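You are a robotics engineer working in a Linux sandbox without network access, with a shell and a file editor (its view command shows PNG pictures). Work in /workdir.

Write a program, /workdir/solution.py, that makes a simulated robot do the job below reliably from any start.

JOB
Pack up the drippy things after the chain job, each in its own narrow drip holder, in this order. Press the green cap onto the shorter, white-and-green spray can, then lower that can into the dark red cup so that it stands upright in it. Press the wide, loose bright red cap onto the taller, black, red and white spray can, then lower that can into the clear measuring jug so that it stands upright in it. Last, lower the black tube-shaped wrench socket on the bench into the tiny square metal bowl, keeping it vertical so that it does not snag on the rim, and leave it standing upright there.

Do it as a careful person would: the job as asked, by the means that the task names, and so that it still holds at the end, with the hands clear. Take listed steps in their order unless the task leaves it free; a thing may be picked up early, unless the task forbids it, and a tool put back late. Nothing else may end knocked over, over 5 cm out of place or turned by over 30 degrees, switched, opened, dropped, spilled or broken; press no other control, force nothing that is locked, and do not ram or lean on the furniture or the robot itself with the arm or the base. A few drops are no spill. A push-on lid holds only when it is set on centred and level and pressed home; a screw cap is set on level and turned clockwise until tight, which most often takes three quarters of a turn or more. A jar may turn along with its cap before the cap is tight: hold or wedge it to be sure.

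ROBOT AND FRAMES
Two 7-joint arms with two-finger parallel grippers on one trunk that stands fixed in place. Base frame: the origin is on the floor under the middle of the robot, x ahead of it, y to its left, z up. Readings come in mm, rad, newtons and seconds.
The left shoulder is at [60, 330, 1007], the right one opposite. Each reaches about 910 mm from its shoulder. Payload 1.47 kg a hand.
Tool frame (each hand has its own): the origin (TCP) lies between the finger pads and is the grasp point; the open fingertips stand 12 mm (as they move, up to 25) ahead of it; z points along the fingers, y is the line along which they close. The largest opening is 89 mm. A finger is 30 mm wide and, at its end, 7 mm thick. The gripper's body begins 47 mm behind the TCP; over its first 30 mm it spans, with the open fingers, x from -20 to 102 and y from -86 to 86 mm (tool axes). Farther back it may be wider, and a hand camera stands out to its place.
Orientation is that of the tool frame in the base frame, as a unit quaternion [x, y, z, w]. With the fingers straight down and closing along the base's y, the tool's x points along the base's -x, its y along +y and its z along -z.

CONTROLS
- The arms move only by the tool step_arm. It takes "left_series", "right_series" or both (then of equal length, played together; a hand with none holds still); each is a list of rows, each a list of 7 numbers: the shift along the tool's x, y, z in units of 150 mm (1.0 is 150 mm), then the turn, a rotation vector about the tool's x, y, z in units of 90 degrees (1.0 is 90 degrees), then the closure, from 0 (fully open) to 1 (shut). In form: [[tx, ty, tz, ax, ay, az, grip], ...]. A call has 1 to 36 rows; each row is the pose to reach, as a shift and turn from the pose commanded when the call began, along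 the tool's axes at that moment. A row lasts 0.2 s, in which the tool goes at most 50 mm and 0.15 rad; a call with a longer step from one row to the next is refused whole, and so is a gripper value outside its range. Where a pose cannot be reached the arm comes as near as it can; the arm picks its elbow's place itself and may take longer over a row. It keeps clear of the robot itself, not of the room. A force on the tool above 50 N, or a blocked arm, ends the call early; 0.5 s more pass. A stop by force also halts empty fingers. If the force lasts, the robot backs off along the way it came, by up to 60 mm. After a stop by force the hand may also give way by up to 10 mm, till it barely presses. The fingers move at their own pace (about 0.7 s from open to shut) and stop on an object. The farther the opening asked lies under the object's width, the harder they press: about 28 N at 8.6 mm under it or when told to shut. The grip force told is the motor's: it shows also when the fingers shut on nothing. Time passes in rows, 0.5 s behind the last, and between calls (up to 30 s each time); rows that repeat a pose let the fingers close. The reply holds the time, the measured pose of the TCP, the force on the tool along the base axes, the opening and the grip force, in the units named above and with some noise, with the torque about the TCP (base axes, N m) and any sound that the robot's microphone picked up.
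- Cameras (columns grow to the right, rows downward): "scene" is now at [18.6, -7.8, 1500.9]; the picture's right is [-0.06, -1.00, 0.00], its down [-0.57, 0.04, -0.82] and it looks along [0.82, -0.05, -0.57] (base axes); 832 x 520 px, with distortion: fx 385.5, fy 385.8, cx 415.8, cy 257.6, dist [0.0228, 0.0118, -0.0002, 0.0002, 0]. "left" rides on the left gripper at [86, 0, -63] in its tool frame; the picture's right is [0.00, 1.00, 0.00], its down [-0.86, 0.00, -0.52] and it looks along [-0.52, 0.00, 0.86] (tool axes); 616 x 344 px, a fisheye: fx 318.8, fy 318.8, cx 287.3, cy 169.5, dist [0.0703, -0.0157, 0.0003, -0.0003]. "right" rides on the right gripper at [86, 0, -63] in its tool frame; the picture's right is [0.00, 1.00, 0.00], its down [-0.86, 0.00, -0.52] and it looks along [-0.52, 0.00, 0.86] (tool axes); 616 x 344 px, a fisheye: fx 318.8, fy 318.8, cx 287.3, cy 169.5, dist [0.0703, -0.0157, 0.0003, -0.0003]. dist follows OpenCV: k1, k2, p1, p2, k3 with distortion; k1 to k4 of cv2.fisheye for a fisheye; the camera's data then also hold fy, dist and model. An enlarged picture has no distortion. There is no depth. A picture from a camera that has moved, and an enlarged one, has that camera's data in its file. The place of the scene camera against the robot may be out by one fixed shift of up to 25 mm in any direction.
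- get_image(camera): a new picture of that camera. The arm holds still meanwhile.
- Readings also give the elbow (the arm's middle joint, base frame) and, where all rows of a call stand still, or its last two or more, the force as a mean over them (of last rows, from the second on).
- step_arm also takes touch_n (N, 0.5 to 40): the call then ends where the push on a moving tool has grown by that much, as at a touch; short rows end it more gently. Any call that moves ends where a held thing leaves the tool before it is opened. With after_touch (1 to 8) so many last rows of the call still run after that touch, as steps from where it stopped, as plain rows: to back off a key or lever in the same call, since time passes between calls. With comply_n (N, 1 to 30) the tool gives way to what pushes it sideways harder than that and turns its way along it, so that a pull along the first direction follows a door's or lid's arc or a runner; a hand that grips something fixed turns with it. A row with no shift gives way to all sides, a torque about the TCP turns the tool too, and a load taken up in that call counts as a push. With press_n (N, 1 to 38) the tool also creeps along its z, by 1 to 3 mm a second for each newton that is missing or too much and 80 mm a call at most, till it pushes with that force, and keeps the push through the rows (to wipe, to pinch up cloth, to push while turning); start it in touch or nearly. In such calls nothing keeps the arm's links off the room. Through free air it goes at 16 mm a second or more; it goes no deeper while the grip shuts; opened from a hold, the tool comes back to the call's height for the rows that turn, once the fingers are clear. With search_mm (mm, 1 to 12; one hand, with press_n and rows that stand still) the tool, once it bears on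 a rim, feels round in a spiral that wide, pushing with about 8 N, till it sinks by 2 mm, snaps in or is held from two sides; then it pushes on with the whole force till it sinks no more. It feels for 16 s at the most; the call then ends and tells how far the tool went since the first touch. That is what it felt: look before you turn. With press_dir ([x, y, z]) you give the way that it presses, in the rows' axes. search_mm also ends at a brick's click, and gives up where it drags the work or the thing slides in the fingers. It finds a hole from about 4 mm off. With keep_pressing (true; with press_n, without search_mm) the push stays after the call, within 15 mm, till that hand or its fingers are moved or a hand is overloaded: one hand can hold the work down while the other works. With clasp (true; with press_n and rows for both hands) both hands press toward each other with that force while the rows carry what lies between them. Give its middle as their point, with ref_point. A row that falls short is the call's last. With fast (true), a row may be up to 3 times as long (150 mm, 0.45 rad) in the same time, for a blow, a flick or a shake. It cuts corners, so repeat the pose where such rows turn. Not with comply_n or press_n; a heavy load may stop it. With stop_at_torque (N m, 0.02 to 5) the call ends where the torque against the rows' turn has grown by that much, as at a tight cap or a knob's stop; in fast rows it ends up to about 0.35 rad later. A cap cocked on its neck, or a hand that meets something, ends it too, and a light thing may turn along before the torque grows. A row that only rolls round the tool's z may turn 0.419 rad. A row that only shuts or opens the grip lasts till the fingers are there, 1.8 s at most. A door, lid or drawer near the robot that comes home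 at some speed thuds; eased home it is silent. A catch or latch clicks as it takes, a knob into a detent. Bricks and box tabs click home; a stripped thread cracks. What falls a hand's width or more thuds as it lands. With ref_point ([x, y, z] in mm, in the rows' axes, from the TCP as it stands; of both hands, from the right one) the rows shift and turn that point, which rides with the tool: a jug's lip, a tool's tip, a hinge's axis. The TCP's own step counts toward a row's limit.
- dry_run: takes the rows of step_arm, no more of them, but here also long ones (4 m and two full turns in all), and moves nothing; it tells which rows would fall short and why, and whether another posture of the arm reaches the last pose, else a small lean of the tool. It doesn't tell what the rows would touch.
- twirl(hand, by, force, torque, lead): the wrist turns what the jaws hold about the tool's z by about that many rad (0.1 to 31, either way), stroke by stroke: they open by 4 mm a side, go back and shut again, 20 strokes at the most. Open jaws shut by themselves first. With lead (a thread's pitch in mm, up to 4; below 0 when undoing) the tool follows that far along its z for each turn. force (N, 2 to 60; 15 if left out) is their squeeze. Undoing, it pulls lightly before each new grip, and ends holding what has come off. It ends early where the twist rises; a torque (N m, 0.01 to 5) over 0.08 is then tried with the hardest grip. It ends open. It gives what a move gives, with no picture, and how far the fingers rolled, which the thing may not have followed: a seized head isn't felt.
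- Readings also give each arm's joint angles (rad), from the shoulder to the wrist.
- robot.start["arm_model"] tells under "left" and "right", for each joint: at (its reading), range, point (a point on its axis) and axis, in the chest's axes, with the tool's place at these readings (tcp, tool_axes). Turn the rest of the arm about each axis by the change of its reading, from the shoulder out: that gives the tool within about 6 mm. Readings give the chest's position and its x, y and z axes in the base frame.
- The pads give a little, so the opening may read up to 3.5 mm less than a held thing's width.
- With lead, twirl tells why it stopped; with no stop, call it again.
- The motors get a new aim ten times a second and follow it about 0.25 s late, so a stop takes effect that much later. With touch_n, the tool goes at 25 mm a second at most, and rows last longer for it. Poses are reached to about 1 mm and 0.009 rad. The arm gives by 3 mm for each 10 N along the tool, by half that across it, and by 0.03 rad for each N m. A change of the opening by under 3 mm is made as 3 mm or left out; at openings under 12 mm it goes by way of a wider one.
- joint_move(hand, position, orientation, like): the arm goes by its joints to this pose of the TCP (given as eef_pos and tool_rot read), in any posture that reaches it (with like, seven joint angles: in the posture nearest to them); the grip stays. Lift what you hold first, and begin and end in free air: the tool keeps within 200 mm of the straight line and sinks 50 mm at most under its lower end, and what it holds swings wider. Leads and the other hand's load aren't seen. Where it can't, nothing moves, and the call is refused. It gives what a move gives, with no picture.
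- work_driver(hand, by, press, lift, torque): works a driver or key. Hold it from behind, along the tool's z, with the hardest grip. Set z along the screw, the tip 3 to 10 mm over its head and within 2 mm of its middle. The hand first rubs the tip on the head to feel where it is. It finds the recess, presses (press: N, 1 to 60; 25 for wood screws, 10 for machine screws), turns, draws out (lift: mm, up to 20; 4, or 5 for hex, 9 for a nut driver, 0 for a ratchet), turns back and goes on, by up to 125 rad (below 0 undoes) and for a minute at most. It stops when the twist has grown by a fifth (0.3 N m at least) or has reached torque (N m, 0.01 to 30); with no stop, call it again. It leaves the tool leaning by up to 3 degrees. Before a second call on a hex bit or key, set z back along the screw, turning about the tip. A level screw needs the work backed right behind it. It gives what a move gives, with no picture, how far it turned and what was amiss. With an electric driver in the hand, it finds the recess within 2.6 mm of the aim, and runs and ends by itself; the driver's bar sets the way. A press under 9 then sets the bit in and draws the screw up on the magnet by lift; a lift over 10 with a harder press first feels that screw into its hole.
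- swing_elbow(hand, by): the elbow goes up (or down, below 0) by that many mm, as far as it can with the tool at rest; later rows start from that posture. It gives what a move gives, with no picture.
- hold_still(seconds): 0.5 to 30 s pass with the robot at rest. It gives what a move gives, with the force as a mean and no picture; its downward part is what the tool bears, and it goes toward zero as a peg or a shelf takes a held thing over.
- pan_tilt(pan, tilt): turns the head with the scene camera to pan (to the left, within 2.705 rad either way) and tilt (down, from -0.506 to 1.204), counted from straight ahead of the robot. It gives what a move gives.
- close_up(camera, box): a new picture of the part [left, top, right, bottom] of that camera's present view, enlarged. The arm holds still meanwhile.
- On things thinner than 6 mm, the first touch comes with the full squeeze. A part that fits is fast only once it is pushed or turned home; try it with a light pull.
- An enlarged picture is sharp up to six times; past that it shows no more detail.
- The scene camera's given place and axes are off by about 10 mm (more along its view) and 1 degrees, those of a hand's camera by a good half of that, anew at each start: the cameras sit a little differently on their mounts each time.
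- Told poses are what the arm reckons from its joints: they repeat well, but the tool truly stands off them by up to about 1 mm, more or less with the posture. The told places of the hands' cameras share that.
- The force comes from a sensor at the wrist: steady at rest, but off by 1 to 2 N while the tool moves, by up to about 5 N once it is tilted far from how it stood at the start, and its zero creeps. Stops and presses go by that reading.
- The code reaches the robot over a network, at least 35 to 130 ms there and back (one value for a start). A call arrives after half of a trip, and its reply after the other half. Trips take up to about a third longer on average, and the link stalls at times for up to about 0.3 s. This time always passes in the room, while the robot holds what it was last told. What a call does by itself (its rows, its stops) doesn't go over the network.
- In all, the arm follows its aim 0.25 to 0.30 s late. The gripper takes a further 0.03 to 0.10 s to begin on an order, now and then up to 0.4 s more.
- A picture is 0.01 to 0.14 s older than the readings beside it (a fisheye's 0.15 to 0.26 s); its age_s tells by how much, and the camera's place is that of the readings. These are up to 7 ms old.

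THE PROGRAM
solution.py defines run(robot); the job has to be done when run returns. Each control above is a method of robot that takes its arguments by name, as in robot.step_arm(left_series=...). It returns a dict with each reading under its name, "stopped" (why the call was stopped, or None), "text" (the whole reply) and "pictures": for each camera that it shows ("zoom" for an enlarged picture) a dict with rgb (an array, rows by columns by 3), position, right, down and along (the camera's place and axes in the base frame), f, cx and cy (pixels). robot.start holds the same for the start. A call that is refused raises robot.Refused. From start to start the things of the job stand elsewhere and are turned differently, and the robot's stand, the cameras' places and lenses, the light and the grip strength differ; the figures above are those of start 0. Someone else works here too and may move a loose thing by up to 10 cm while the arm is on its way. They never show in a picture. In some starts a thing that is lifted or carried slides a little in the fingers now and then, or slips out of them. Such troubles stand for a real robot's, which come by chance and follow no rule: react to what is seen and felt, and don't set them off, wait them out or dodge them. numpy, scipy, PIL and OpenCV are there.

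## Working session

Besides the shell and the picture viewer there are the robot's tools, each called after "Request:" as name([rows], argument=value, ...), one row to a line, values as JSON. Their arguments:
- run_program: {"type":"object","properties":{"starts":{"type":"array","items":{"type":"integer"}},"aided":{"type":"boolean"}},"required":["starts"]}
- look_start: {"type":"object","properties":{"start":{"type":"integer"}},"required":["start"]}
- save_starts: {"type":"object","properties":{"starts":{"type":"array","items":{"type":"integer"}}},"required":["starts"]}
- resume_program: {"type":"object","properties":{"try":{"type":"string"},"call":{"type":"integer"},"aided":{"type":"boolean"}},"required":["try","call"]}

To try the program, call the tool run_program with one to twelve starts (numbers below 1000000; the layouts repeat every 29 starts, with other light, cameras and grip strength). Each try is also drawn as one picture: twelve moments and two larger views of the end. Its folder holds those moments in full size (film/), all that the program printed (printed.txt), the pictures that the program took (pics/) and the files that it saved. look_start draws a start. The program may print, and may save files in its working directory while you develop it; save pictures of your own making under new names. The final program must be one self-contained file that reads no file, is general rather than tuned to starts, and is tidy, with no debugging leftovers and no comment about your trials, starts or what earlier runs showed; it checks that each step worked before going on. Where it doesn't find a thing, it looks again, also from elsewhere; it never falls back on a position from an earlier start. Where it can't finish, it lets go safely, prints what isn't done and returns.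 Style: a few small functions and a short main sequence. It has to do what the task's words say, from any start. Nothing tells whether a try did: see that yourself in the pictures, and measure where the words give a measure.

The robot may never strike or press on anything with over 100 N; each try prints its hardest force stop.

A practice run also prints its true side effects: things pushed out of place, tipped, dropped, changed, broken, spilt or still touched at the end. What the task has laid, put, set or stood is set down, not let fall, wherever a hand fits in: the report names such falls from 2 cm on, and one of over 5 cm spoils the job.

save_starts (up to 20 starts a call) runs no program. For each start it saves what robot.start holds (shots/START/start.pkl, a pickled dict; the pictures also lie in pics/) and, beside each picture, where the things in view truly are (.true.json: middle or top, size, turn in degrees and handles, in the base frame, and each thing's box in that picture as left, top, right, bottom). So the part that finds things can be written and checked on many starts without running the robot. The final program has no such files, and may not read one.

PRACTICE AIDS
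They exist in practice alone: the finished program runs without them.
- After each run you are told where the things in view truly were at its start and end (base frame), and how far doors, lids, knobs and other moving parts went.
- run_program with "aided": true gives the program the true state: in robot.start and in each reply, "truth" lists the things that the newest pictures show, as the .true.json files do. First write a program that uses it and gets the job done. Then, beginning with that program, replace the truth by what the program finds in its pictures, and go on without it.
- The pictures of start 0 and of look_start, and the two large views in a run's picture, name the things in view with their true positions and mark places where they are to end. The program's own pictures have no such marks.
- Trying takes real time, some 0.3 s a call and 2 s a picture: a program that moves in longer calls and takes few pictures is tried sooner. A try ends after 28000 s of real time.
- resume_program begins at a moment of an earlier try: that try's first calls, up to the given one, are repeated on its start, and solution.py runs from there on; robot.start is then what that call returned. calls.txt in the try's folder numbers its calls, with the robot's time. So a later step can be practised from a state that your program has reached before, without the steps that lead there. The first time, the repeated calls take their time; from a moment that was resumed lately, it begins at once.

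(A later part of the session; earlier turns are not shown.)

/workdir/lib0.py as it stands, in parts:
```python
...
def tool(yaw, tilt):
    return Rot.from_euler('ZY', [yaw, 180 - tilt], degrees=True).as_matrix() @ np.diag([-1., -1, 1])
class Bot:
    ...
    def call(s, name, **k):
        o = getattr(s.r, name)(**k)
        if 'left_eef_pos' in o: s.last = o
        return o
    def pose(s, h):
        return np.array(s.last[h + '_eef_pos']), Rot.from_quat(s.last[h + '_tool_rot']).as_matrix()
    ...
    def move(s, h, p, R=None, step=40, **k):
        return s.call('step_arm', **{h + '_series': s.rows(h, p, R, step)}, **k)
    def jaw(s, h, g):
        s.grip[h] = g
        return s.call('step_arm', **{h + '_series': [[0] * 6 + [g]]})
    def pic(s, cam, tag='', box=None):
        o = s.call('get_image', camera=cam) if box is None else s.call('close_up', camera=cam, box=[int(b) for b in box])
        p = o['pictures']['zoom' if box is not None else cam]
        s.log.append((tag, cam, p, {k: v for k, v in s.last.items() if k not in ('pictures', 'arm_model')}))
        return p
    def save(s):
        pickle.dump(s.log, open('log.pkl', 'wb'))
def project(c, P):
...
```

```bash
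cd /workdir; sed -e "s/{'left_mean force[^}]*]}//" runs/004_start0/printed.txt | cut -c1-330 | head -45; python3 -c "
import cv2,numpy as np,pickle
L=pickle.load(open('runs/004_start0/log.pkl','rb'))
print([(l[0],l[1]) for l in L])
z=[cv2.resize(l[2]['rgb'][...,::-1],(520,320)) for l in L[1:19]]
cv2.imwrite('my/a.png',np.vstack([np.hstack(z[i:i+3]) for i in range(0,18,3)]))
"
```

```text
jaw 0.2 8.2 [400.0, 560.3, 1200.0] [0.1, -0.3, 0.3] [0.06, 0.03, 0.03] 71.0 0.0 None 
jaw 0.4 9.2 [400.0, 560.3, 1200.0] [0.0, -0.3, 0.3] [0.05, 0.02, 0.03] 52.8 0.0 None 
jaw 0.6 10.3 [400.0, 560.3, 1200.0] [0.0, -0.2, 0.3] [0.05, 0.02, 0.02] 36.0 0.1 None 
jaw 0.8 11.3 [400.0, 560.3, 1200.0] [0.0, -0.3, 0.3] [0.05, 0.02, 0.02] 18.2 0.1 None 
jaw 1 12.3 [400.0, 560.2, 1200.0] [0.0, -0.2, 0.3] [0.05, 0.02, 0.02] 0.0 22.4 None 
jaw 0 13.7 [400.0, 560.3, 1200.0] [0.0, -0.2, 0.3] [0.05, 0.02, 0.02] 88.8 0.1 None 
at cap 19.8 [600.7, 350.6, 847.9] [0.0, 0.0, 0.1] [0.03, 0.01, 0.01] 88.8 0.1 None {}
grip 21.6 [600.6, 350.6, 847.8] [-0.1, 0.1, 0.2] [0.02, 0.0, 0.0] 65.3 27.9 None 
lifted 24.9 [599.6, 350.4, 1060.0] [-0.1, -0.1, 0.1] [0.05, 0.01, 0.01] 65.3 27.5 None 
over 28.7 [652.8, 152.5, 1001.1] [0.0, -0.1, 0.1] [0.04, 0.01, 0.02] 65.3 28.4 None {}
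touch 30.6 [652.1, 153.3, 979.3] [0.0, -0.2, 1.2] [0.04, -0.02, 0.02] 65.3 28.5 stopped in row 7 (left hand): the force on the tool changed by as much as was asked; the commanded pose now lies on the row's line, as far along as the tool got {'stopped in row 7 (left hand)': "the force on the tool changed by as much as was asked; 
step 0 32.0 [652.4, 153.1, 979.2] [-0.1, 0.0, 3.3] [0.04, -0.01, 0.02] 65.3 27.8 None 
step 1 33.1 [652.5, 153.1, 979.2] [-1.5, 0.3, 5.0] [0.06, 0.02, 0.02] 65.3 27.8 None 
step 2 34.3 [652.8, 153.0, 979.2] [-2.6, 0.8, 7.9] [0.08, 0.09, 0.03] 65.3 27.4 None 
step 3 35.5 [652.5, 153.1, 979.1] [-2.0, 0.8, 8.7] [0.08, 0.08, 0.03] 65.3 27.8 None 
step 4 36.7 [652.6, 153.0, 979.1] [-3.2, 1.6, 11.5] [0.08, 0.15, 0.02] 65.3 27.5 None 
step 5 37.9 [653.3, 152.7, 979.2] [-4.0, 1.6, 13.3] [0.1, 0.19, 0.02] 65.3 28.0 None 
step 6 39.1 [653.5, 152.5, 979.0] [-4.0, 1.9, 15.5] [0.1, 0.18, 0.02] 65.3 28.2 None 
step 7 40.3 [653.7, 152.6, 978.9] [-4.3, 1.5, 16.6] [0.08, 0.14, 0.02] 65.3 27.8 None 
step 8 41.5 [653.3, 152.5, 978.2] [-4.8, 2.6, 18.1] [0.09, 0.19, 0.0] 65.3 28.1 None {'left_mean force': [-4.93, 2.47, 17.85], 'right_mean force': [0.1, -0.3, -0.11], 'heard': 'snap'}
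step 9 42.7 [653.7, 152.7, 978.2] [-5.3, 2.4, 19.4] [0.02, 0.2, -0.01] 65.3 27.7 None 
step 10 43.9 [653.6, 152.4, 978.2] [-5.2, 2.7, 21.5] [0.07, 0.15, 0.0] 65.3 28.1 None 
step 11 45.0 [653.7, 152.6, 978.1] [-5.4, 2.9, 22.9] [0.05, 0.17, 0.0] 65.3 28.1 None 
step 12 46.2 [654.0, 152.4, 978.2] [-5.5, 3.2, 25.0] [0.07, 0.12, 0.01] 65.3 27.8 None 
step 13 47.4 [654.3, 153.8, 974.0] [-4.5, 3.8, 21.5] [0.14, 0.09, -0.05] 65.3 28.0 None 
lift 49.1 [650.3, 151.9, 976.6] [0.0, -0.2, -2.9] [0.05, 0.0, 0.02] 64.7 27.8 None {}
held 50.7 [650.4, 152.2, 977.0] [0.0, -0.2, -3.0] [0.05, -0.01, 0.02] 64.7 27.6 None 
[{'name': 'chain lube can', 'centre': [648.0, 151.0, 904.0], 'size': [66.0, 66.0, 162.0], 'yaw': 58.0, 'tilt': 1, 'foot_top_z': [823.0, 985.0]}, {'name': 'spray can', 'centre': [671.0, -512.0, 909.0], 'size': [66.0, 66.0, 179.0], 'yaw': -25.0, 'tilt': 0, 'foot_top_z': [820.0, 999.0]}, {'name': 'lid', 'centre': [649.0, 152.0, 976
over dest 54.9 [795.4, 73.4, 1044.9] [0.1, -0.5, -2.9] [0.08, 0.03, 0.04] 64.7 27.7 None {}
set 59.5 [795.1, 74.1, 978.3] [0.0, -0.2, -1.7] [0.06, -0.01, 0.02] 64.7 27.5 stopped in row 6 (left hand): the force on the tool changed by as much as was asked; the commanded pose now lies on the row's line, as far along as the tool got {'stopped in row 6 (left hand)': "the force on the tool changed by as much as was asked; th
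open 60.8 [795.0, 74.1, 978.4] [0.1, -0.1, 0.1] [0.04, 0.02, 0.01] 80.5 0.1 None 
at cap 73.8 [589.8, -370.1, 850.3] [0.2, -0.3, 0.0] [0.05, 0.02, 0.05] 88.8 0.1 None {}
grip 75.3 [589.8, -370.0, 850.4] [0.1, -0.2, 0.2] [0.04, 0.01, 0.04] 66.0 27.7 None 
lifted 78.7 [589.8, -369.9, 1060.0] [0.4, -0.1, -0.4] [0.02, 0.03, 0.02] 66.0 27.8 None 
over 82.1 [670.7, -512.4, 1019.4] [0.1, -0.4, -0.2] [0.05, 0.0, 0.04] 66.0 27.5 None {}
touch 83.9 [671.1, -511.8, 998.9] [0.2, -0.3, 1.1] [0.03, 0.06, 0.03] 66.0 28.0 stopped in row 6 (right hand): the force on the tool changed by as much as was asked; the commanded pose now lies on the row's line, as far along as the tool got {'stopped in row 6 (right hand)': "the force on the tool changed by as much as was asked
step 0 85.2 [671.1, -511.8, 998.9] [0.6, -0.3, 2.6] [0.04, 0.05, 0.04] 66.0 27.7 None 
step 1 86.4 [671.1, -511.9, 998.8] [0.2, -0.2, 4.8] [0.06, 0.11, 0.04] 66.0 27.4 None 
step 2 87.6 [671.2, -512.0, 998.8] [0.1, -0.1, 5.7] [0.06, 0.12, 0.04] 66.0 27.6 None 
step 3 88.8 [671.4, -512.1, 998.8] [-0.3, 0.1, 7.8] [0.09, 0.18, 0.04] 66.0 28.0 None 
step 4 89.9 [671.5, -512.2, 998.8] [-1.3, 0.5, 9.0] [0.08, 0.21, 0.03] 66.0 28.2 None 
step 5 91.1 [671.5, -512.2, 998.7] [-2.2, 0.9, 11.2] [0.1, 0.26, 0.03] 66.0 27.5 None 
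step 6 92.3 [671.4, -512.2, 998.7] [-0.8, 0.6, 11.8] [0.12, 0.21, 0.04] 66.0 27.5 None 
step 7 93.5 [671.6, -512.2, 998.7] [-3.5, 1.4, 14.2] [0.14, 0.26, 0.03] 66.0 28.3 None 
step 8 94.7 [671.4, -512.2, 998.7] [-2.4, 1.1, 14.9] [0.15, 0.23, 0.04] 66.0 27.9 None 
[('', 'scene'), ('gripped', 'left'), ('over', 'left'), ('touch', 'scene'), ('pressed', 'scene'), ('pressed', 'left'), ('lifted', 'scene'), ('over dest', 'left'), ('over dest', 'scene'), ('set', 'scene'), ('after', 'left'), ('gripped', 'right'), ('over', 'right'), ('touch', 'scene'), ('pressed', 'scene'), ('pressed', 'right'), ('lifted', 'scene'), ('over dest', 'right'), ('over dest', 'scene'), ('set', 'scene'), ('after', 'right'), ('', 'scene')]
```

View /workdir/my/a.png

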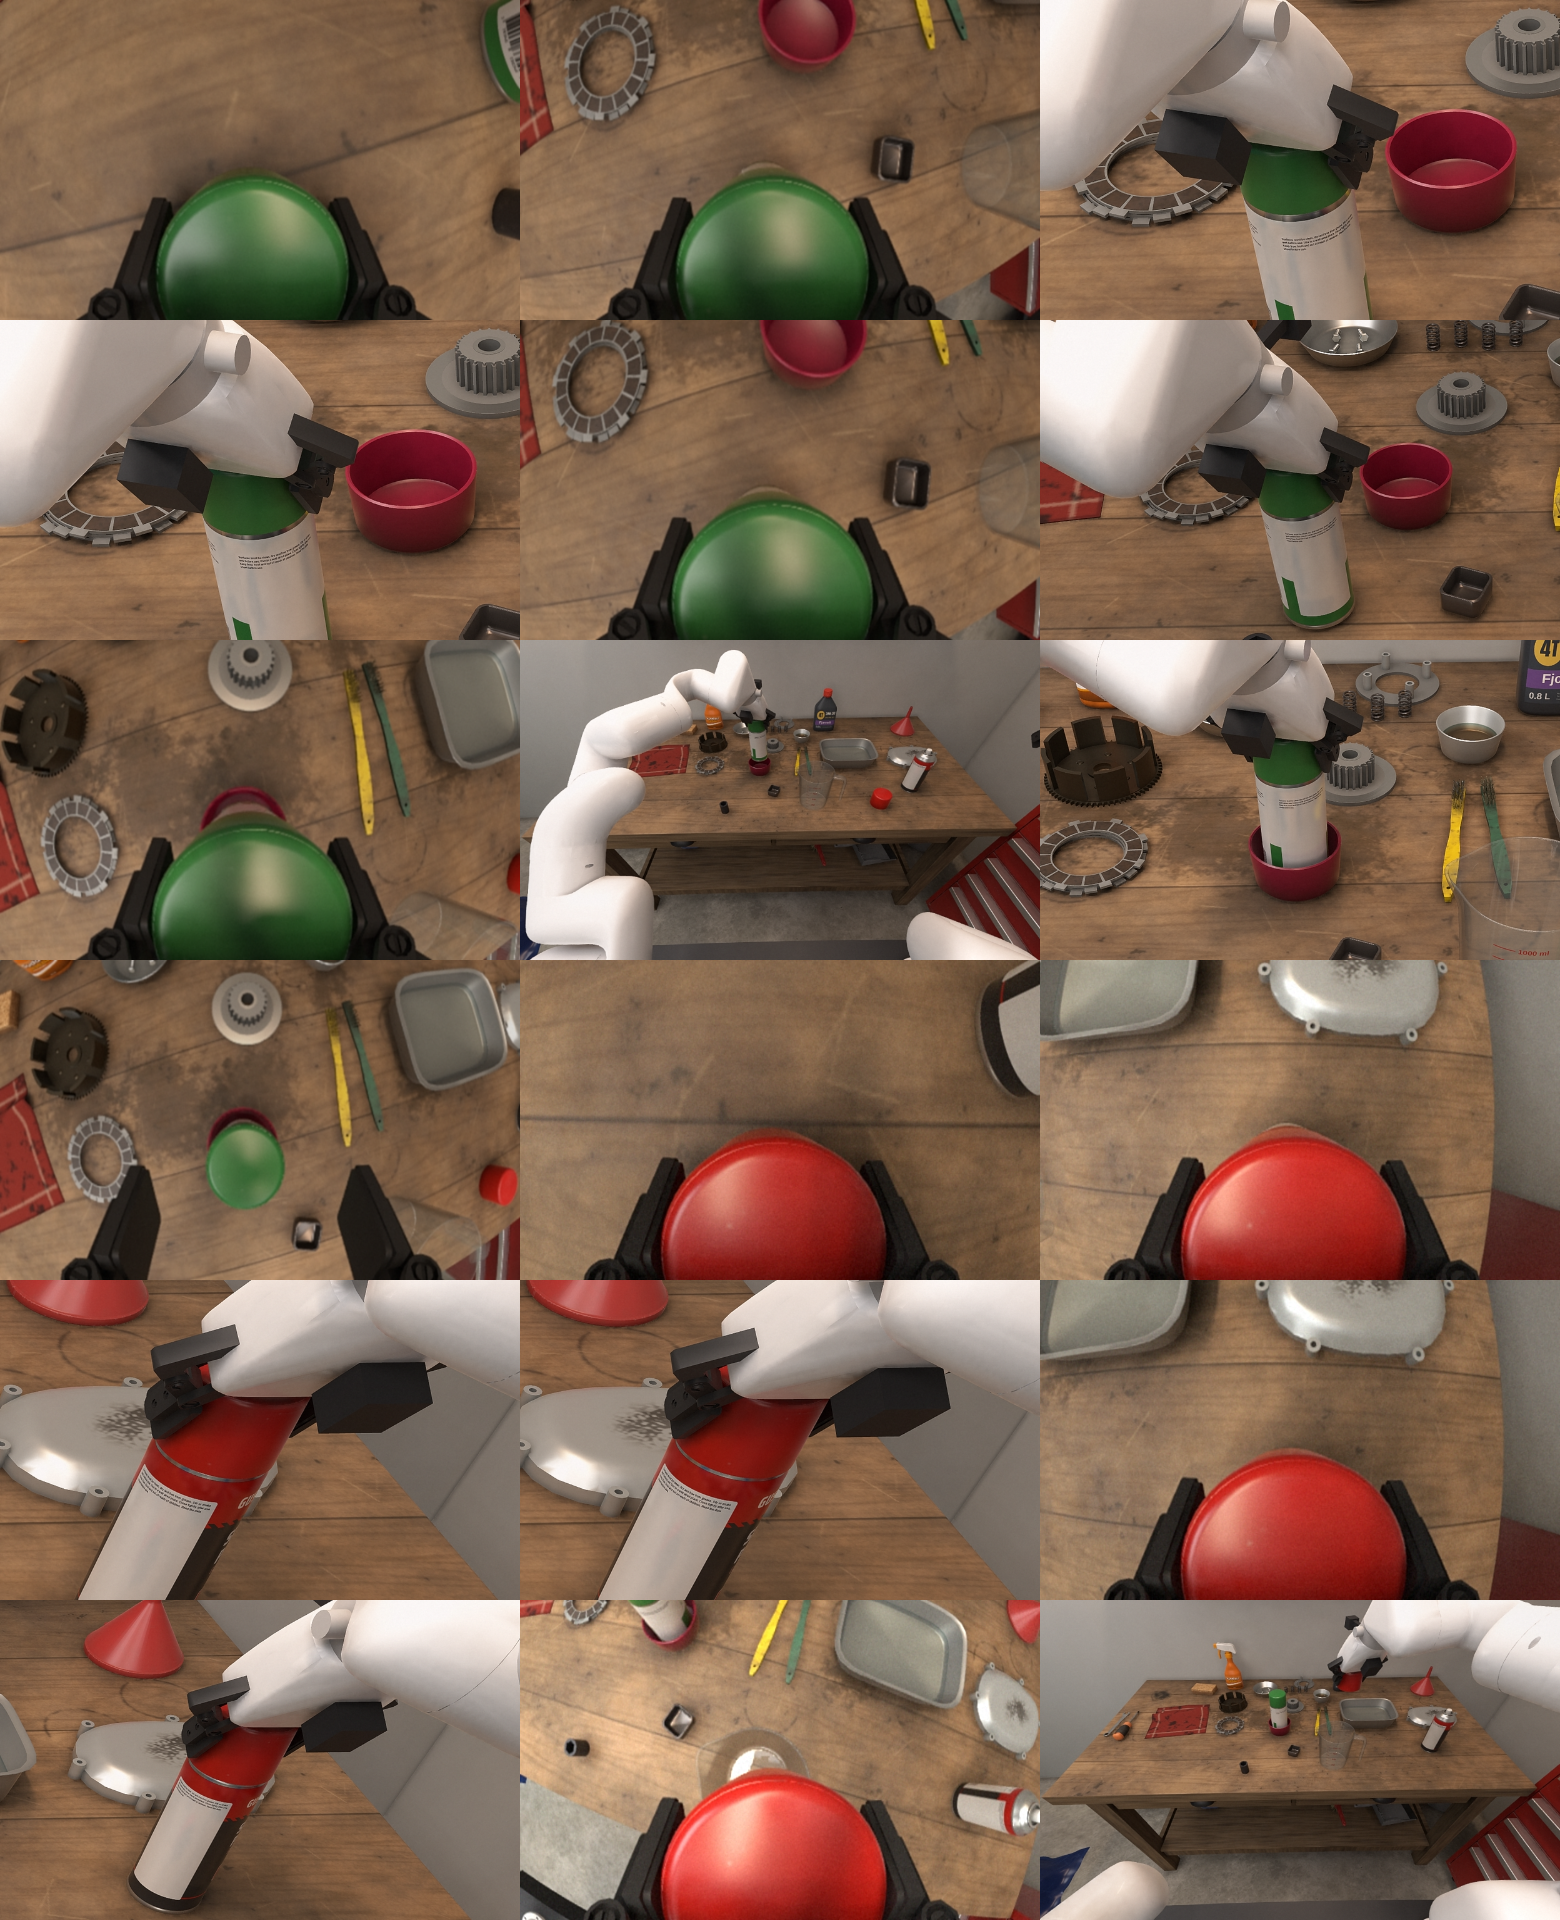

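```bash
cd /workdir; cat lib0.py > solution.py; cat >> solution.py <<'E'
def run(robot):
    b = Bot(robot)
    for h, sg in (('left', 1), ('right', -1)):
        b.call('joint_move', hand=h, position=[400, sg * 560, 1200], orientation=list(Rot.from_matrix(tool(sg * 10, 31)).as_quat()))
    b.call('pan_tilt', pan=0.2, tilt=.2); c = b.pic('scene')
    P = np.array([640, 150, 1200.])
    for yaw, g in ((-77, 0), (13, 0), (13, .6), (13, 1)):
        b.move('left', P, tool(yaw, 0)); b.move('left', P, tool(yaw, 0)); b.jaw('left', g)
        u, v = project(c, P + [0, 0, 130]); b.pic('scene', box=[u - 130, v - 120, u + 130, v + 105])
    b.save()
E
```

```text
(no output)
```

Request:
run_program(starts=[0])

```text
start 0: the program ran to its end; ended at 20 s after 20 calls; force stops 0; side effects: none; picture: runs/005_start0/film.png
truly, at the start (base frame, mm): chain lube can middle [652.0, 153.0, 901.0], turned 60.0 degrees; dark red parts cup middle [795.0, 74.0, 843.0], turned -77.0 degrees; spray can middle [671.0, -512.0, 909.0], turned -25.0 degrees; measuring jug middle [601.0, -143.0, 892.0], turned -105.0 degrees; extra-large impact socket middle [563.0, 190.0, 840.0], turned -53.0 degrees; float bowl middle [651.0, 15.0, 832.0], turned 157.0 degrees
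truly, at the end (base frame, mm): chain lube can middle [652.0, 153.0, 901.0], turned 60.0 degrees; dark red parts cup middle [795.0, 74.0, 843.0], turned -77.0 degrees; spray can middle [671.0, -512.0, 909.0], turned -25.0 degrees; measuring jug middle [601.0, -143.0, 892.0], turned -105.0 degrees; extra-large impact socket middle [563.0, 190.0, 840.0], turned -53.0 degrees; float bowl middle [651.0, 15.0, 832.0], turned 157.0 degrees; lid middle [600.0, 350.0, 843.0], turned 0.0 degrees; friction disc middle [828.0, 291.0, 828.0], turned 26.0 degrees; friction disc middle [828.0, 293.0, 825.0], turned 13.0 degrees; friction disc middle [828.0, 295.0, 822.0], turned 0.0 degrees; lid middle [590.0, -370.0, 846.0], turned 0.0 degrees
```

```bash
cd /workdir; cat > v1.py <<'E'
from lib0 import *
L=pickle.load(open('runs/005_start0/log.pkl','rb'))
out=[]
for k,l in enumerate(L[1:]):
    c=l[2]; p=np.array(l[3]['left_eef_pos']); R=Rot.from_quat(l[3]['left_tool_rot']).as_matrix()
    ax=0 if k==0 else 1
    u,w=np.meshgrid(np.arange(-150,150,.5),np.arange(-300,50,.5))
    P=p+u[...,None]*R[:,ax]+w[...,None]*R[:,2]
    m=project(c,P).astype(np.float32)
    im=cv2.remap(c['rgb'][...,::-1],m[...,0],m[...,1],1)
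    for x in range(-150,150,50):
        cv2.line(im,((x+150)*2,0),((x+150)*2,700),(0,255,0),1); cv2.putText(im,str(x),((x+150)*2+2,12),0,.45,(0,0,255))
    for z in range(-300,50,50):
        cv2.line(im,(0,(z+300)*2),(600,(z+300)*2),(0,255,0),1); cv2.putText(im,str(z),(2,(z+300)*2+14),0,.45,(0,0,255))
    out.append(im); print(l[3]['left_joint angles'])
cv2.imwrite('my/a.png',np.vstack([np.hstack(out[:2]),np.hstack(out[2:])]))
E
python3 v1.py
```

```text
[0.094, 0.707, 0.632, 0.368, -0.454, 2.059, -0.845]
[0.143, 0.677, 0.426, 0.405, -0.307, 2.026, -0.667]
[0.161, 0.682, 0.401, 0.4, -0.293, 2.028, -0.531]
[0.18, 0.688, 0.36, 0.393, -0.269, 2.032, -0.401]
```

View /workdir/my/a.png

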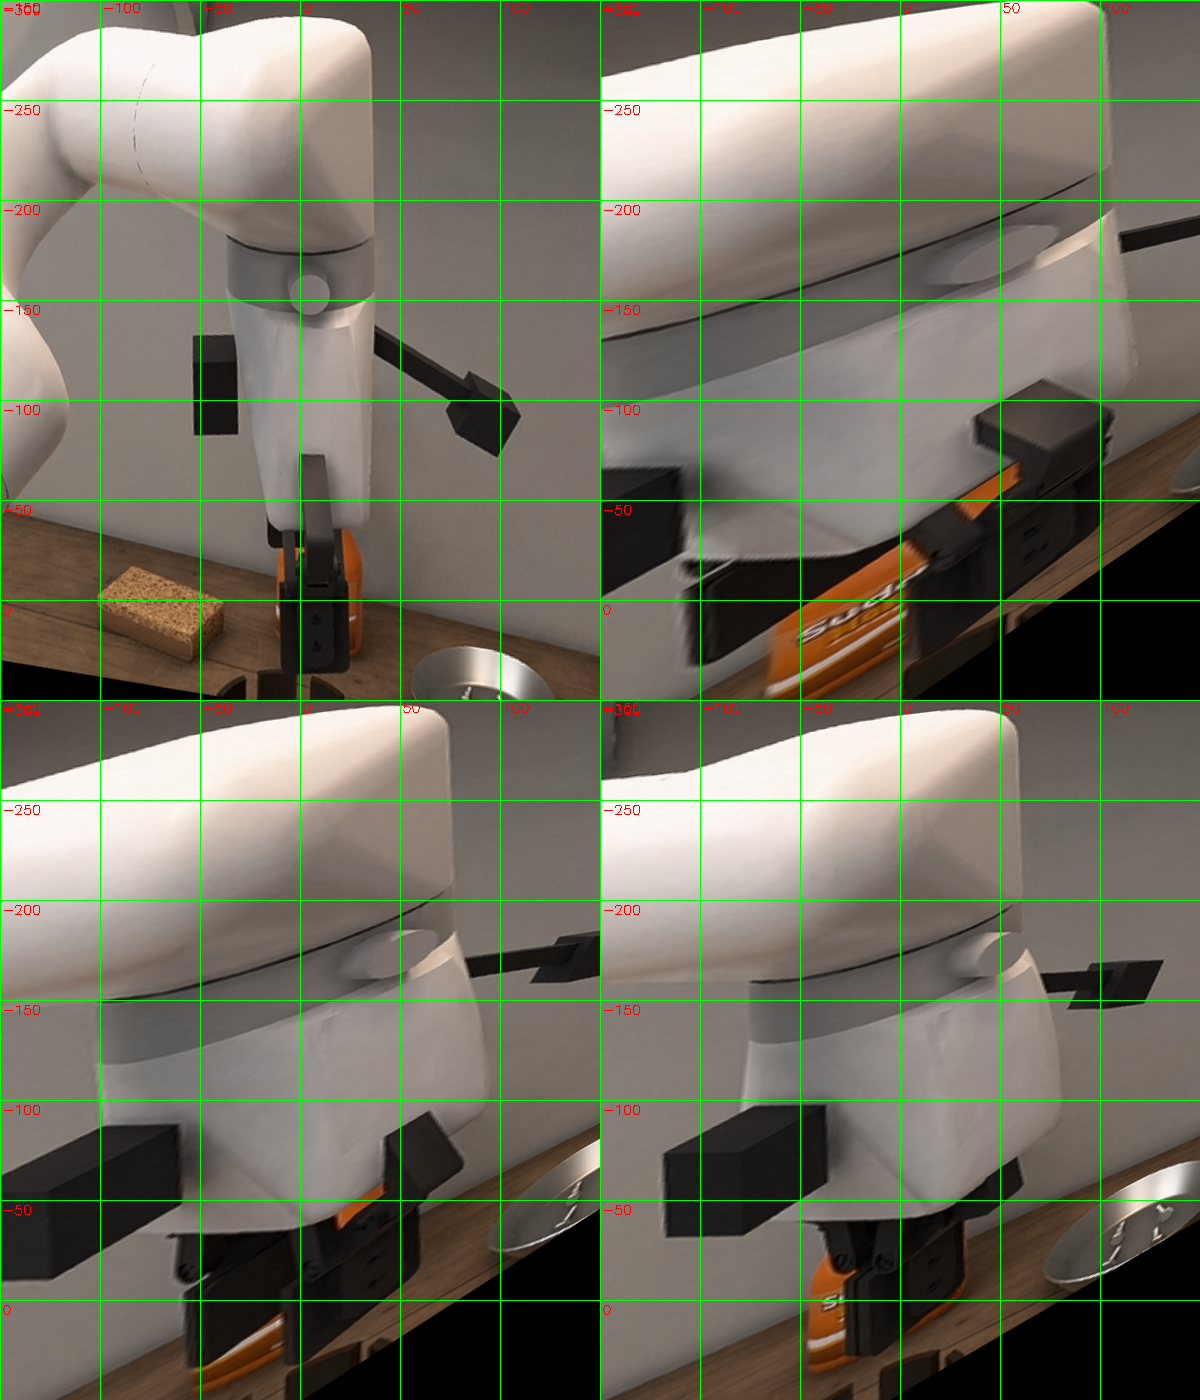

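```bash
cd /workdir; cat lib0.py > solution.py; cat >> solution.py <<'E'
def run(robot):
    b = Bot(robot)
    def box(c, P):
        uv = project(c, np.array(P, float)); lo = np.clip(uv.min(0), 0, None); hi = np.minimum(uv.max(0), c['rgb'].shape[1::-1])
        return [*lo, *hi]
    for h, sg in (('left', 1), ('right', -1)):
        b.call('joint_move', hand=h, position=[400, sg * 560, 1200], orientation=list(Rot.from_matrix(tool(0, 31)).as_quat()))
    b.call('pan_tilt', pan=0, tilt=.8); c = b.pic('scene')
    for y in (-330, 0, 330):
        b.pic('scene', 'tile', box=box(c, [[x, y + d, z] for x, z in ((430, 820), (900, 900)) for d in (-210, 210)]))
    for h, sg in (('left', 1), ('right', -1)):
        for x, y, z, yaw, tilt in ((540, 400, 1200, 30, 31), (620, 290, 1080, 0, 10), (600, 120, 1200, -10, 40), (560, 130, 1090, -70, 31)):
            b.move(h, [x, sg * y, z], tool(sg * yaw, tilt)); b.call('hold_still', seconds=.5)
            p, R = b.pose(h)
            e = np.linalg.norm(p - [x, sg * y, z])
            if e > 2: print('off', e)
            b.pic(h, 'survey')
        b.move(h, [400, sg * 560, 1200], tool(0, 31))
    b.save()
E
```

```text
(no output)
```

Request:
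run_program(starts=[1,2,3,4,5,6,7,8,9,11,13,14], aided=true)

```text
start 1: the program ran to its end; ended at 38 s after 33 calls; force stops 0; side effects: none; picture: runs/006_start1/film.png
truly, at the start (base frame, mm): chain lube can middle [528.0, 186.0, 901.0], turned 47.0 degrees; dark red parts cup middle [790.0, 124.0, 843.0], turned 39.0 degrees; spray can middle [601.0, -278.0, 909.0], turned 154.0 degrees; measuring jug middle [634.0, -129.0, 892.0], turned -21.0 degrees; extra-large impact socket middle [632.0, 246.0, 840.0], turned 60.0 degrees; float bowl middle [681.0, 25.0, 832.0], turned -115.0 degrees
truly, at the end (base frame, mm): chain lube can middle [528.0, 186.0, 901.0], turned 47.0 degrees; dark red parts cup middle [790.0, 124.0, 843.0], turned 39.0 degrees; spray can middle [601.0, -278.0, 909.0], turned 154.0 degrees; measuring jug middle [634.0, -129.0, 892.0], turned -21.0 degrees; extra-large impact socket middle [632.0, 246.0, 840.0], turned 60.0 degrees; float bowl middle [681.0, 25.0, 832.0], turned -115.0 degrees; lid middle [590.0, -370.0, 846.0], turned 0.0 degrees
truly, parts that move: left workbench drawer slides from 0 (shut) to 545 (open) mm: 0 at the start, 0 to 0 on the way, 0 at the end; right workbench drawer slides from 0 (shut) to 545 (open) mm: 0 at the start, 0 to 0 on the way, 0 at the end

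start 2: the program ran to its end; ended at 38 s after 33 calls; force stops 0; side effects: none; picture: runs/006_start2/film.png
truly, at the start (base frame, mm): chain lube can middle [678.0, 142.0, 901.0], turned 93.0 degrees; dark red parts cup middle [838.0, 90.0, 843.0], turned 134.0 degrees; spray can middle [639.0, -520.0, 909.0], turned 51.0 degrees; measuring jug middle [567.0, -153.0, 892.0], turned -20.0 degrees; extra-large impact socket middle [502.0, 112.0, 840.0], turned 66.0 degrees; float bowl middle [695.0, 59.0, 832.0], turned -31.0 degrees; lid middle [590.0, -370.0, 846.0], turned 0.0 degrees
truly, at the end (base frame, mm): chain lube can middle [678.0, 142.0, 901.0], turned 93.0 degrees; dark red parts cup middle [838.0, 90.0, 843.0], turned 134.0 degrees; spray can middle [639.0, -520.0, 909.0], turned 51.0 degrees; measuring jug middle [567.0, -153.0, 892.0], turned -20.0 degrees; extra-large impact socket middle [502.0, 112.0, 840.0], turned 66.0 degrees; float bowl middle [695.0, 59.0, 832.0], turned -31.0 degrees; lid middle [590.0, -370.0, 846.0], turned 0.0 degrees
truly, parts that move: left workbench drawer slides from 0 (shut) to 545 (open) mm: 0 at the start, 0 to 0 on the way, 0 at the end; right workbench drawer slides from 0 (shut) to 545 (open) mm: 0 at the start, 0 to 0 on the way, 0 at the end

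start 3: the program ran to its end; ended at 38 s after 33 calls; force stops 0; side effects: none; picture: runs/006_start3/film.png
truly, at the start (base frame, mm): chain lube can middle [669.0, 206.0, 901.0], turned -76.0 degrees; dark red parts cup middle [882.0, 78.0, 843.0], turned 148.0 degrees; spray can middle [594.0, -176.0, 909.0], turned -139.0 degrees; measuring jug middle [662.0, 68.0, 892.0], turned -9.0 degrees; extra-large impact socket middle [586.0, -37.0, 840.0], turned 94.0 degrees; float bowl middle [748.0, -195.0, 832.0], turned -11.0 degrees
truly, at the end (base frame, mm): chain lube can middle [669.0, 206.0, 901.0], turned -76.0 degrees; dark red parts cup middle [882.0, 78.0, 843.0], turned 148.0 degrees; spray can middle [594.0, -176.0, 909.0], turned -139.0 degrees; measuring jug middle [662.0, 68.0, 892.0], turned -9.0 degrees; extra-large impact socket middle [586.0, -37.0, 840.0], turned 94.0 degrees; float bowl middle [748.0, -195.0, 832.0], turned -11.0 degrees
off 2.0124611797498164

start 4: the program ran to its end; ended at 37 s after 33 calls; force stops 0; side effects: none; picture: runs/006_start4/film.png
truly, at the start (base frame, mm): chain lube can middle [502.0, 111.0, 901.0], turned 133.0 degrees; dark red parts cup middle [841.0, 133.0, 843.0], turned 94.0 degrees; spray can middle [543.0, -230.0, 909.0], turned 0.0 degrees; measuring jug middle [672.0, -154.0, 892.0], turned 88.0 degrees; extra-large impact socket middle [665.0, 208.0, 840.0], turned 108.0 degrees; float bowl middle [525.0, -142.0, 832.0], turned -112.0 degrees
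truly, at the end (base frame, mm): chain lube can middle [502.0, 111.0, 901.0], turned 133.0 degrees; dark red parts cup middle [841.0, 133.0, 843.0], turned 94.0 degrees; spray can middle [543.0, -230.0, 909.0], turned 0.0 degrees; measuring jug middle [672.0, -154.0, 892.0], turned 88.0 degrees; extra-large impact socket middle [665.0, 208.0, 840.0], turned 108.0 degrees; float bowl middle [525.0, -142.0, 832.0], turned -112.0 degrees; lid middle [590.0, -370.0, 846.0], turned 0.0 degrees
truly, parts that move: left workbench drawer slides from 0 (shut) to 545 (open) mm: 0 at the start, 0 to 0 on the way, 0 at the end; right workbench drawer slides from 0 (shut) to 545 (open) mm: 0 at the start, 0 to 0 on the way, 0 at the end

start 5: the program ran to its end; ended at 38 s after 33 calls; force stops 0; side effects: none; picture: runs/006_start5/film.png
truly, at the start (base frame, mm): chain lube can middle [649.0, 153.0, 901.0], turned -177.0 degrees; dark red parts cup middle [688.0, 43.0, 843.0], turned 101.0 degrees; spray can middle [643.0, -524.0, 909.0], turned -127.0 degrees; measuring jug middle [574.0, -123.0, 892.0], turned -90.0 degrees; extra-large impact socket middle [574.0, 152.0, 840.0], turned -63.0 degrees; float bowl middle [620.0, 230.0, 832.0], turned 132.0 degrees
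truly, at the end (base frame, mm): chain lube can middle [649.0, 153.0, 901.0], turned -177.0 degrees; dark red parts cup middle [688.0, 43.0, 843.0], turned 101.0 degrees; spray can middle [643.0, -524.0, 909.0], turned -127.0 degrees; measuring jug middle [574.0, -123.0, 892.0], turned -90.0 degrees; extra-large impact socket middle [574.0, 152.0, 840.0], turned -63.0 degrees; float bowl middle [620.0, 230.0, 832.0], turned 132.0 degrees; lid middle [590.0, -370.0, 846.0], turned 0.0 degrees
truly, parts that move: left workbench drawer slides from 0 (shut) to 545 (open) mm: 0 at the start, 0 to 0 on the way, 0 at the end; right workbench drawer slides from 0 (shut) to 545 (open) mm: 0 at the start, 0 to 0 on the way, 0 at the end

start 6: the program ran to its end; ended at 41 s after 33 calls; force stops 0; side effects: none; picture: runs/006_start6/film.png
truly, at the start (base frame, mm): chain lube can middle [701.0, 431.0, 901.0], turned 57.0 degrees; dark red parts cup middle [694.0, 109.0, 843.0], turned -63.0 degrees; spray can middle [676.0, -478.0, 909.0], turned 20.0 degrees; measuring jug middle [608.0, -119.0, 892.0], turned 137.0 degrees; extra-large impact socket middle [664.0, 353.0, 840.0], turned -158.0 degrees; float bowl middle [577.0, 137.0, 832.0], turned 56.0 degrees
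truly, at the end (base frame, mm): chain lube can middle [701.0, 431.0, 901.0], turned 57.0 degrees; dark red parts cup middle [694.0, 109.0, 843.0], turned -63.0 degrees; spray can middle [676.0, -478.0, 909.0], turned 20.0 degrees; measuring jug middle [608.0, -119.0, 892.0], turned 137.0 degrees; extra-large impact socket middle [664.0, 353.0, 840.0], turned -158.0 degrees; float bowl middle [577.0, 137.0, 832.0], turned 56.0 degrees; lid middle [590.0, -370.0, 846.0], turned 0.0 degrees
truly, parts that move: left workbench drawer slides from 0 (shut) to 545 (open) mm: 0 at the start, 0 to 0 on the way, 0 at the end; right workbench drawer slides from 0 (shut) to 545 (open) mm: 0 at the start, 0 to 0 on the way, 0 at the end

start 7: the program ran to its end; ended at 40 s after 33 calls; force stops 0; side effects: none; picture: runs/006_start7/film.png
truly, at the start (base frame, mm): chain lube can middle [580.0, 201.0, 901.0], turned 146.0 degrees; dark red parts cup middle [872.0, 112.0, 843.0], turned -82.0 degrees; spray can middle [622.0, -210.0, 909.0], turned -122.0 degrees; measuring jug middle [704.0, -45.0, 892.0], turned 0.0 degrees; extra-large impact socket middle [560.0, 391.0, 840.0], turned 64.0 degrees; float bowl middle [563.0, 81.0, 832.0], turned -77.0 degrees
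truly, at the end (base frame, mm): chain lube can middle [580.0, 201.0, 901.0], turned 146.0 degrees; dark red parts cup middle [872.0, 112.0, 843.0], turned -82.0 degrees; spray can middle [622.0, -210.0, 909.0], turned -122.0 degrees; measuring jug middle [704.0, -45.0, 892.0], turned 0.0 degrees; extra-large impact socket middle [560.0, 391.0, 840.0], turned 64.0 degrees; float bowl middle [563.0, 81.0, 832.0], turned -77.0 degrees
truly, parts that move: right workbench drawer slides from 0 (shut) to 545 (open) mm: 0 at the start, 0 to 0 on the way, 0 at the end
off 2.0712315177208023

start 8: the program ran to its end; ended at 43 s after 33 calls; force stops 0; side effects: none; picture: runs/006_start8/film.png
truly, at the start (base frame, mm): chain lube can middle [674.0, 208.0, 901.0], turned -46.0 degrees; dark red parts cup middle [722.0, 41.0, 843.0], turned 109.0 degrees; spray can middle [682.0, -266.0, 909.0], turned 176.0 degrees; measuring jug middle [547.0, -146.0, 892.0], turned 99.0 degrees; extra-large impact socket middle [587.0, 258.0, 840.0], turned 118.0 degrees; float bowl middle [582.0, 66.0, 832.0], turned 126.0 degrees
truly, at the end (base frame, mm): chain lube can middle [674.0, 208.0, 901.0], turned -46.0 degrees; dark red parts cup middle [722.0, 41.0, 843.0], turned 109.0 degrees; spray can middle [682.0, -266.0, 909.0], turned 176.0 degrees; measuring jug middle [547.0, -146.0, 892.0], turned 99.0 degrees; extra-large impact socket middle [587.0, 258.0, 840.0], turned 118.0 degrees; float bowl middle [582.0, 66.0, 832.0], turned 126.0 degrees; lid middle [590.0, -370.0, 846.0], turned 0.0 degrees
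truly, parts that move: left workbench drawer slides from 0 (shut) to 545 (open) mm: 0 at the start, 0 to 0 on the way, 0 at the end; right workbench drawer slides from 0 (shut) to 545 (open) mm: 0 at the start, 0 to 0 on the way, 0 at the end
off 2.328089345364548

start 9: the program ran to its end; ended at 44 s after 33 calls; force stops 0; side effects: none; picture: runs/006_start9/film.png
truly, at the start (base frame, mm): chain lube can middle [630.0, 215.0, 901.0], turned -79.0 degrees; dark red parts cup middle [769.0, 90.0, 843.0], turned 176.0 degrees; spray can middle [558.0, -502.0, 909.0], turned -134.0 degrees; measuring jug middle [587.0, -155.0, 892.0], turned 162.0 degrees; extra-large impact socket middle [508.0, 323.0, 840.0], turned 12.0 degrees; float bowl middle [646.0, 1.0, 832.0], turned -93.0 degrees
truly, at the end (base frame, mm): chain lube can middle [630.0, 215.0, 901.0], turned -79.0 degrees; dark red parts cup middle [769.0, 90.0, 843.0], turned 176.0 degrees; spray can middle [558.0, -502.0, 909.0], turned -134.0 degrees; measuring jug middle [587.0, -155.0, 892.0], turned 162.0 degrees; extra-large impact socket middle [508.0, 323.0, 840.0], turned 12.0 degrees; float bowl middle [646.0, 1.0, 832.0], turned -93.0 degrees; lid middle [590.0, -370.0, 846.0], turned 0.0 degrees
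truly, parts that move: left workbench drawer slides from 0 (shut) to 545 (open) mm: 0 at the start, 0 to 0 on the way, 0 at the end; right workbench drawer slides from 0 (shut) to 545 (open) mm: 0 at the start, 0 to 0 on the way, 0 at the end
off 2.007485989988443

start 11: the program ran to its end; ended at 39 s after 33 calls; force stops 0; side effects: none; picture: runs/006_start11/film.png
truly, at the start (base frame, mm): chain lube can middle [589.0, 165.0, 901.0], turned -99.0 degrees; dark red parts cup middle [601.0, 10.0, 843.0], turned 176.0 degrees; spray can middle [520.0, -521.0, 909.0], turned -10.0 degrees; measuring jug middle [540.0, -192.0, 892.0], turned -110.0 degrees; extra-large impact socket middle [618.0, 299.0, 840.0], turned -159.0 degrees; float bowl middle [457.0, -44.0, 832.0], turned -94.0 degrees; lid middle [550.0, 300.0, 843.0], turned 0.0 degrees
truly, at the end (base frame, mm): chain lube can middle [589.0, 165.0, 901.0], turned -99.0 degrees; dark red parts cup middle [601.0, 10.0, 843.0], turned 176.0 degrees; spray can middle [520.0, -521.0, 909.0], turned -10.0 degrees; measuring jug middle [540.0, -192.0, 892.0], turned -110.0 degrees; extra-large impact socket middle [618.0, 299.0, 840.0], turned -159.0 degrees; float bowl middle [457.0, -44.0, 832.0], turned -94.0 degrees; lid middle [540.0, -420.0, 846.0], turned 0.0 degrees
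truly, parts that move: left workbench drawer slides from 0 (shut) to 545 (open) mm: 0 at the start, 0 to 0 on the way, 0 at the end; right workbench drawer slides from 0 (shut) to 545 (open) mm: 0 at the start, 0 to 0 on the way, 0 at the end
off 2.5079872407969215

start 13: the program ran to its end; ended at 41 s after 33 calls; force stops 0; side effects: none; picture: runs/006_start13/film.png
truly, at the start (base frame, mm): chain lube can middle [589.0, 438.0, 901.0], turned 7.0 degrees; dark red parts cup middle [781.0, 109.0, 843.0], turned 8.0 degrees; spray can middle [697.0, -422.0, 909.0], turned -2.0 degrees; measuring jug middle [555.0, -101.0, 892.0], turned -12.0 degrees; extra-large impact socket middle [791.0, 23.0, 840.0], turned 69.0 degrees; float bowl middle [523.0, 155.0, 832.0], turned 95.0 degrees
truly, at the end (base frame, mm): chain lube can middle [589.0, 438.0, 901.0], turned 7.0 degrees; dark red parts cup middle [781.0, 109.0, 843.0], turned 8.0 degrees; spray can middle [697.0, -422.0, 909.0], turned -2.0 degrees; measuring jug middle [555.0, -101.0, 892.0], turned -12.0 degrees; extra-large impact socket middle [791.0, 23.0, 840.0], turned 69.0 degrees; float bowl middle [523.0, 155.0, 832.0], turned 95.0 degrees; lid middle [590.0, -370.0, 846.0], turned 0.0 degrees
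truly, parts that move: left workbench drawer slides from 0 (shut) to 545 (open) mm: 0 at the start, 0 to 0 on the way, 0 at the end; right workbench drawer slides from 0 (shut) to 545 (open) mm: 0 at the start, 0 to 0 on the way, 0 at the end

start 14: the program ran to its end; ended at 41 s after 33 calls; force stops 0; side effects: none; picture: runs/006_start14/film.png
truly, at the start (base frame, mm): chain lube can middle [637.0, 202.0, 901.0], turned -46.0 degrees; dark red parts cup middle [809.0, 11.0, 843.0], turned -7.0 degrees; spray can middle [725.0, -323.0, 909.0], turned -131.0 degrees; measuring jug middle [552.0, -241.0, 892.0], turned 93.0 degrees; extra-large impact socket middle [485.0, 95.0, 840.0], turned 14.0 degrees; float bowl middle [526.0, 32.0, 832.0], turned -44.0 degrees
truly, at the end (base frame, mm): chain lube can middle [637.0, 202.0, 901.0], turned -46.0 degrees; dark red parts cup middle [809.0, 11.0, 843.0], turned -7.0 degrees; spray can middle [725.0, -323.0, 909.0], turned -131.0 degrees; measuring jug middle [552.0, -241.0, 892.0], turned 93.0 degrees; extra-large impact socket middle [485.0, 95.0, 840.0], turned 14.0 degrees; float bowl middle [526.0, 32.0, 832.0], turned -44.0 degrees; lid middle [590.0, -420.0, 846.0], turned 0.0 degrees
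truly, parts that move: left workbench drawer slides from 0 (shut) to 545 (open) mm: 0 at the start, 0 to 0 on the way, 0 at the end; right workbench drawer slides from 0 (shut) to 545 (open) mm: 0 at the start, 0 to 0 on the way, 0 at the end
```

```bash
cd /workdir; python3 -c "
import cv2,numpy as np,pickle
L=pickle.load(open('runs/006_start4/log.pkl','rb'))
print([l[2]['rgb'].shape for l in L])
z=[cv2.resize(l[2]['rgb'][...,::-1],(560,313)) for l in L]
cv2.imwrite('my/a.png',np.vstack([np.hstack(z[i:i+3]) for i in range(0,12,3)]))
"
```

```text
[(520, 832, 3), (518, 832, 3), (518, 832, 3), (518, 832, 3), (344, 616, 3), (344, 616, 3), (344, 616, 3), (344, 616, 3), (344, 616, 3), (344, 616, 3), (344, 616, 3), (344, 616, 3)]
```

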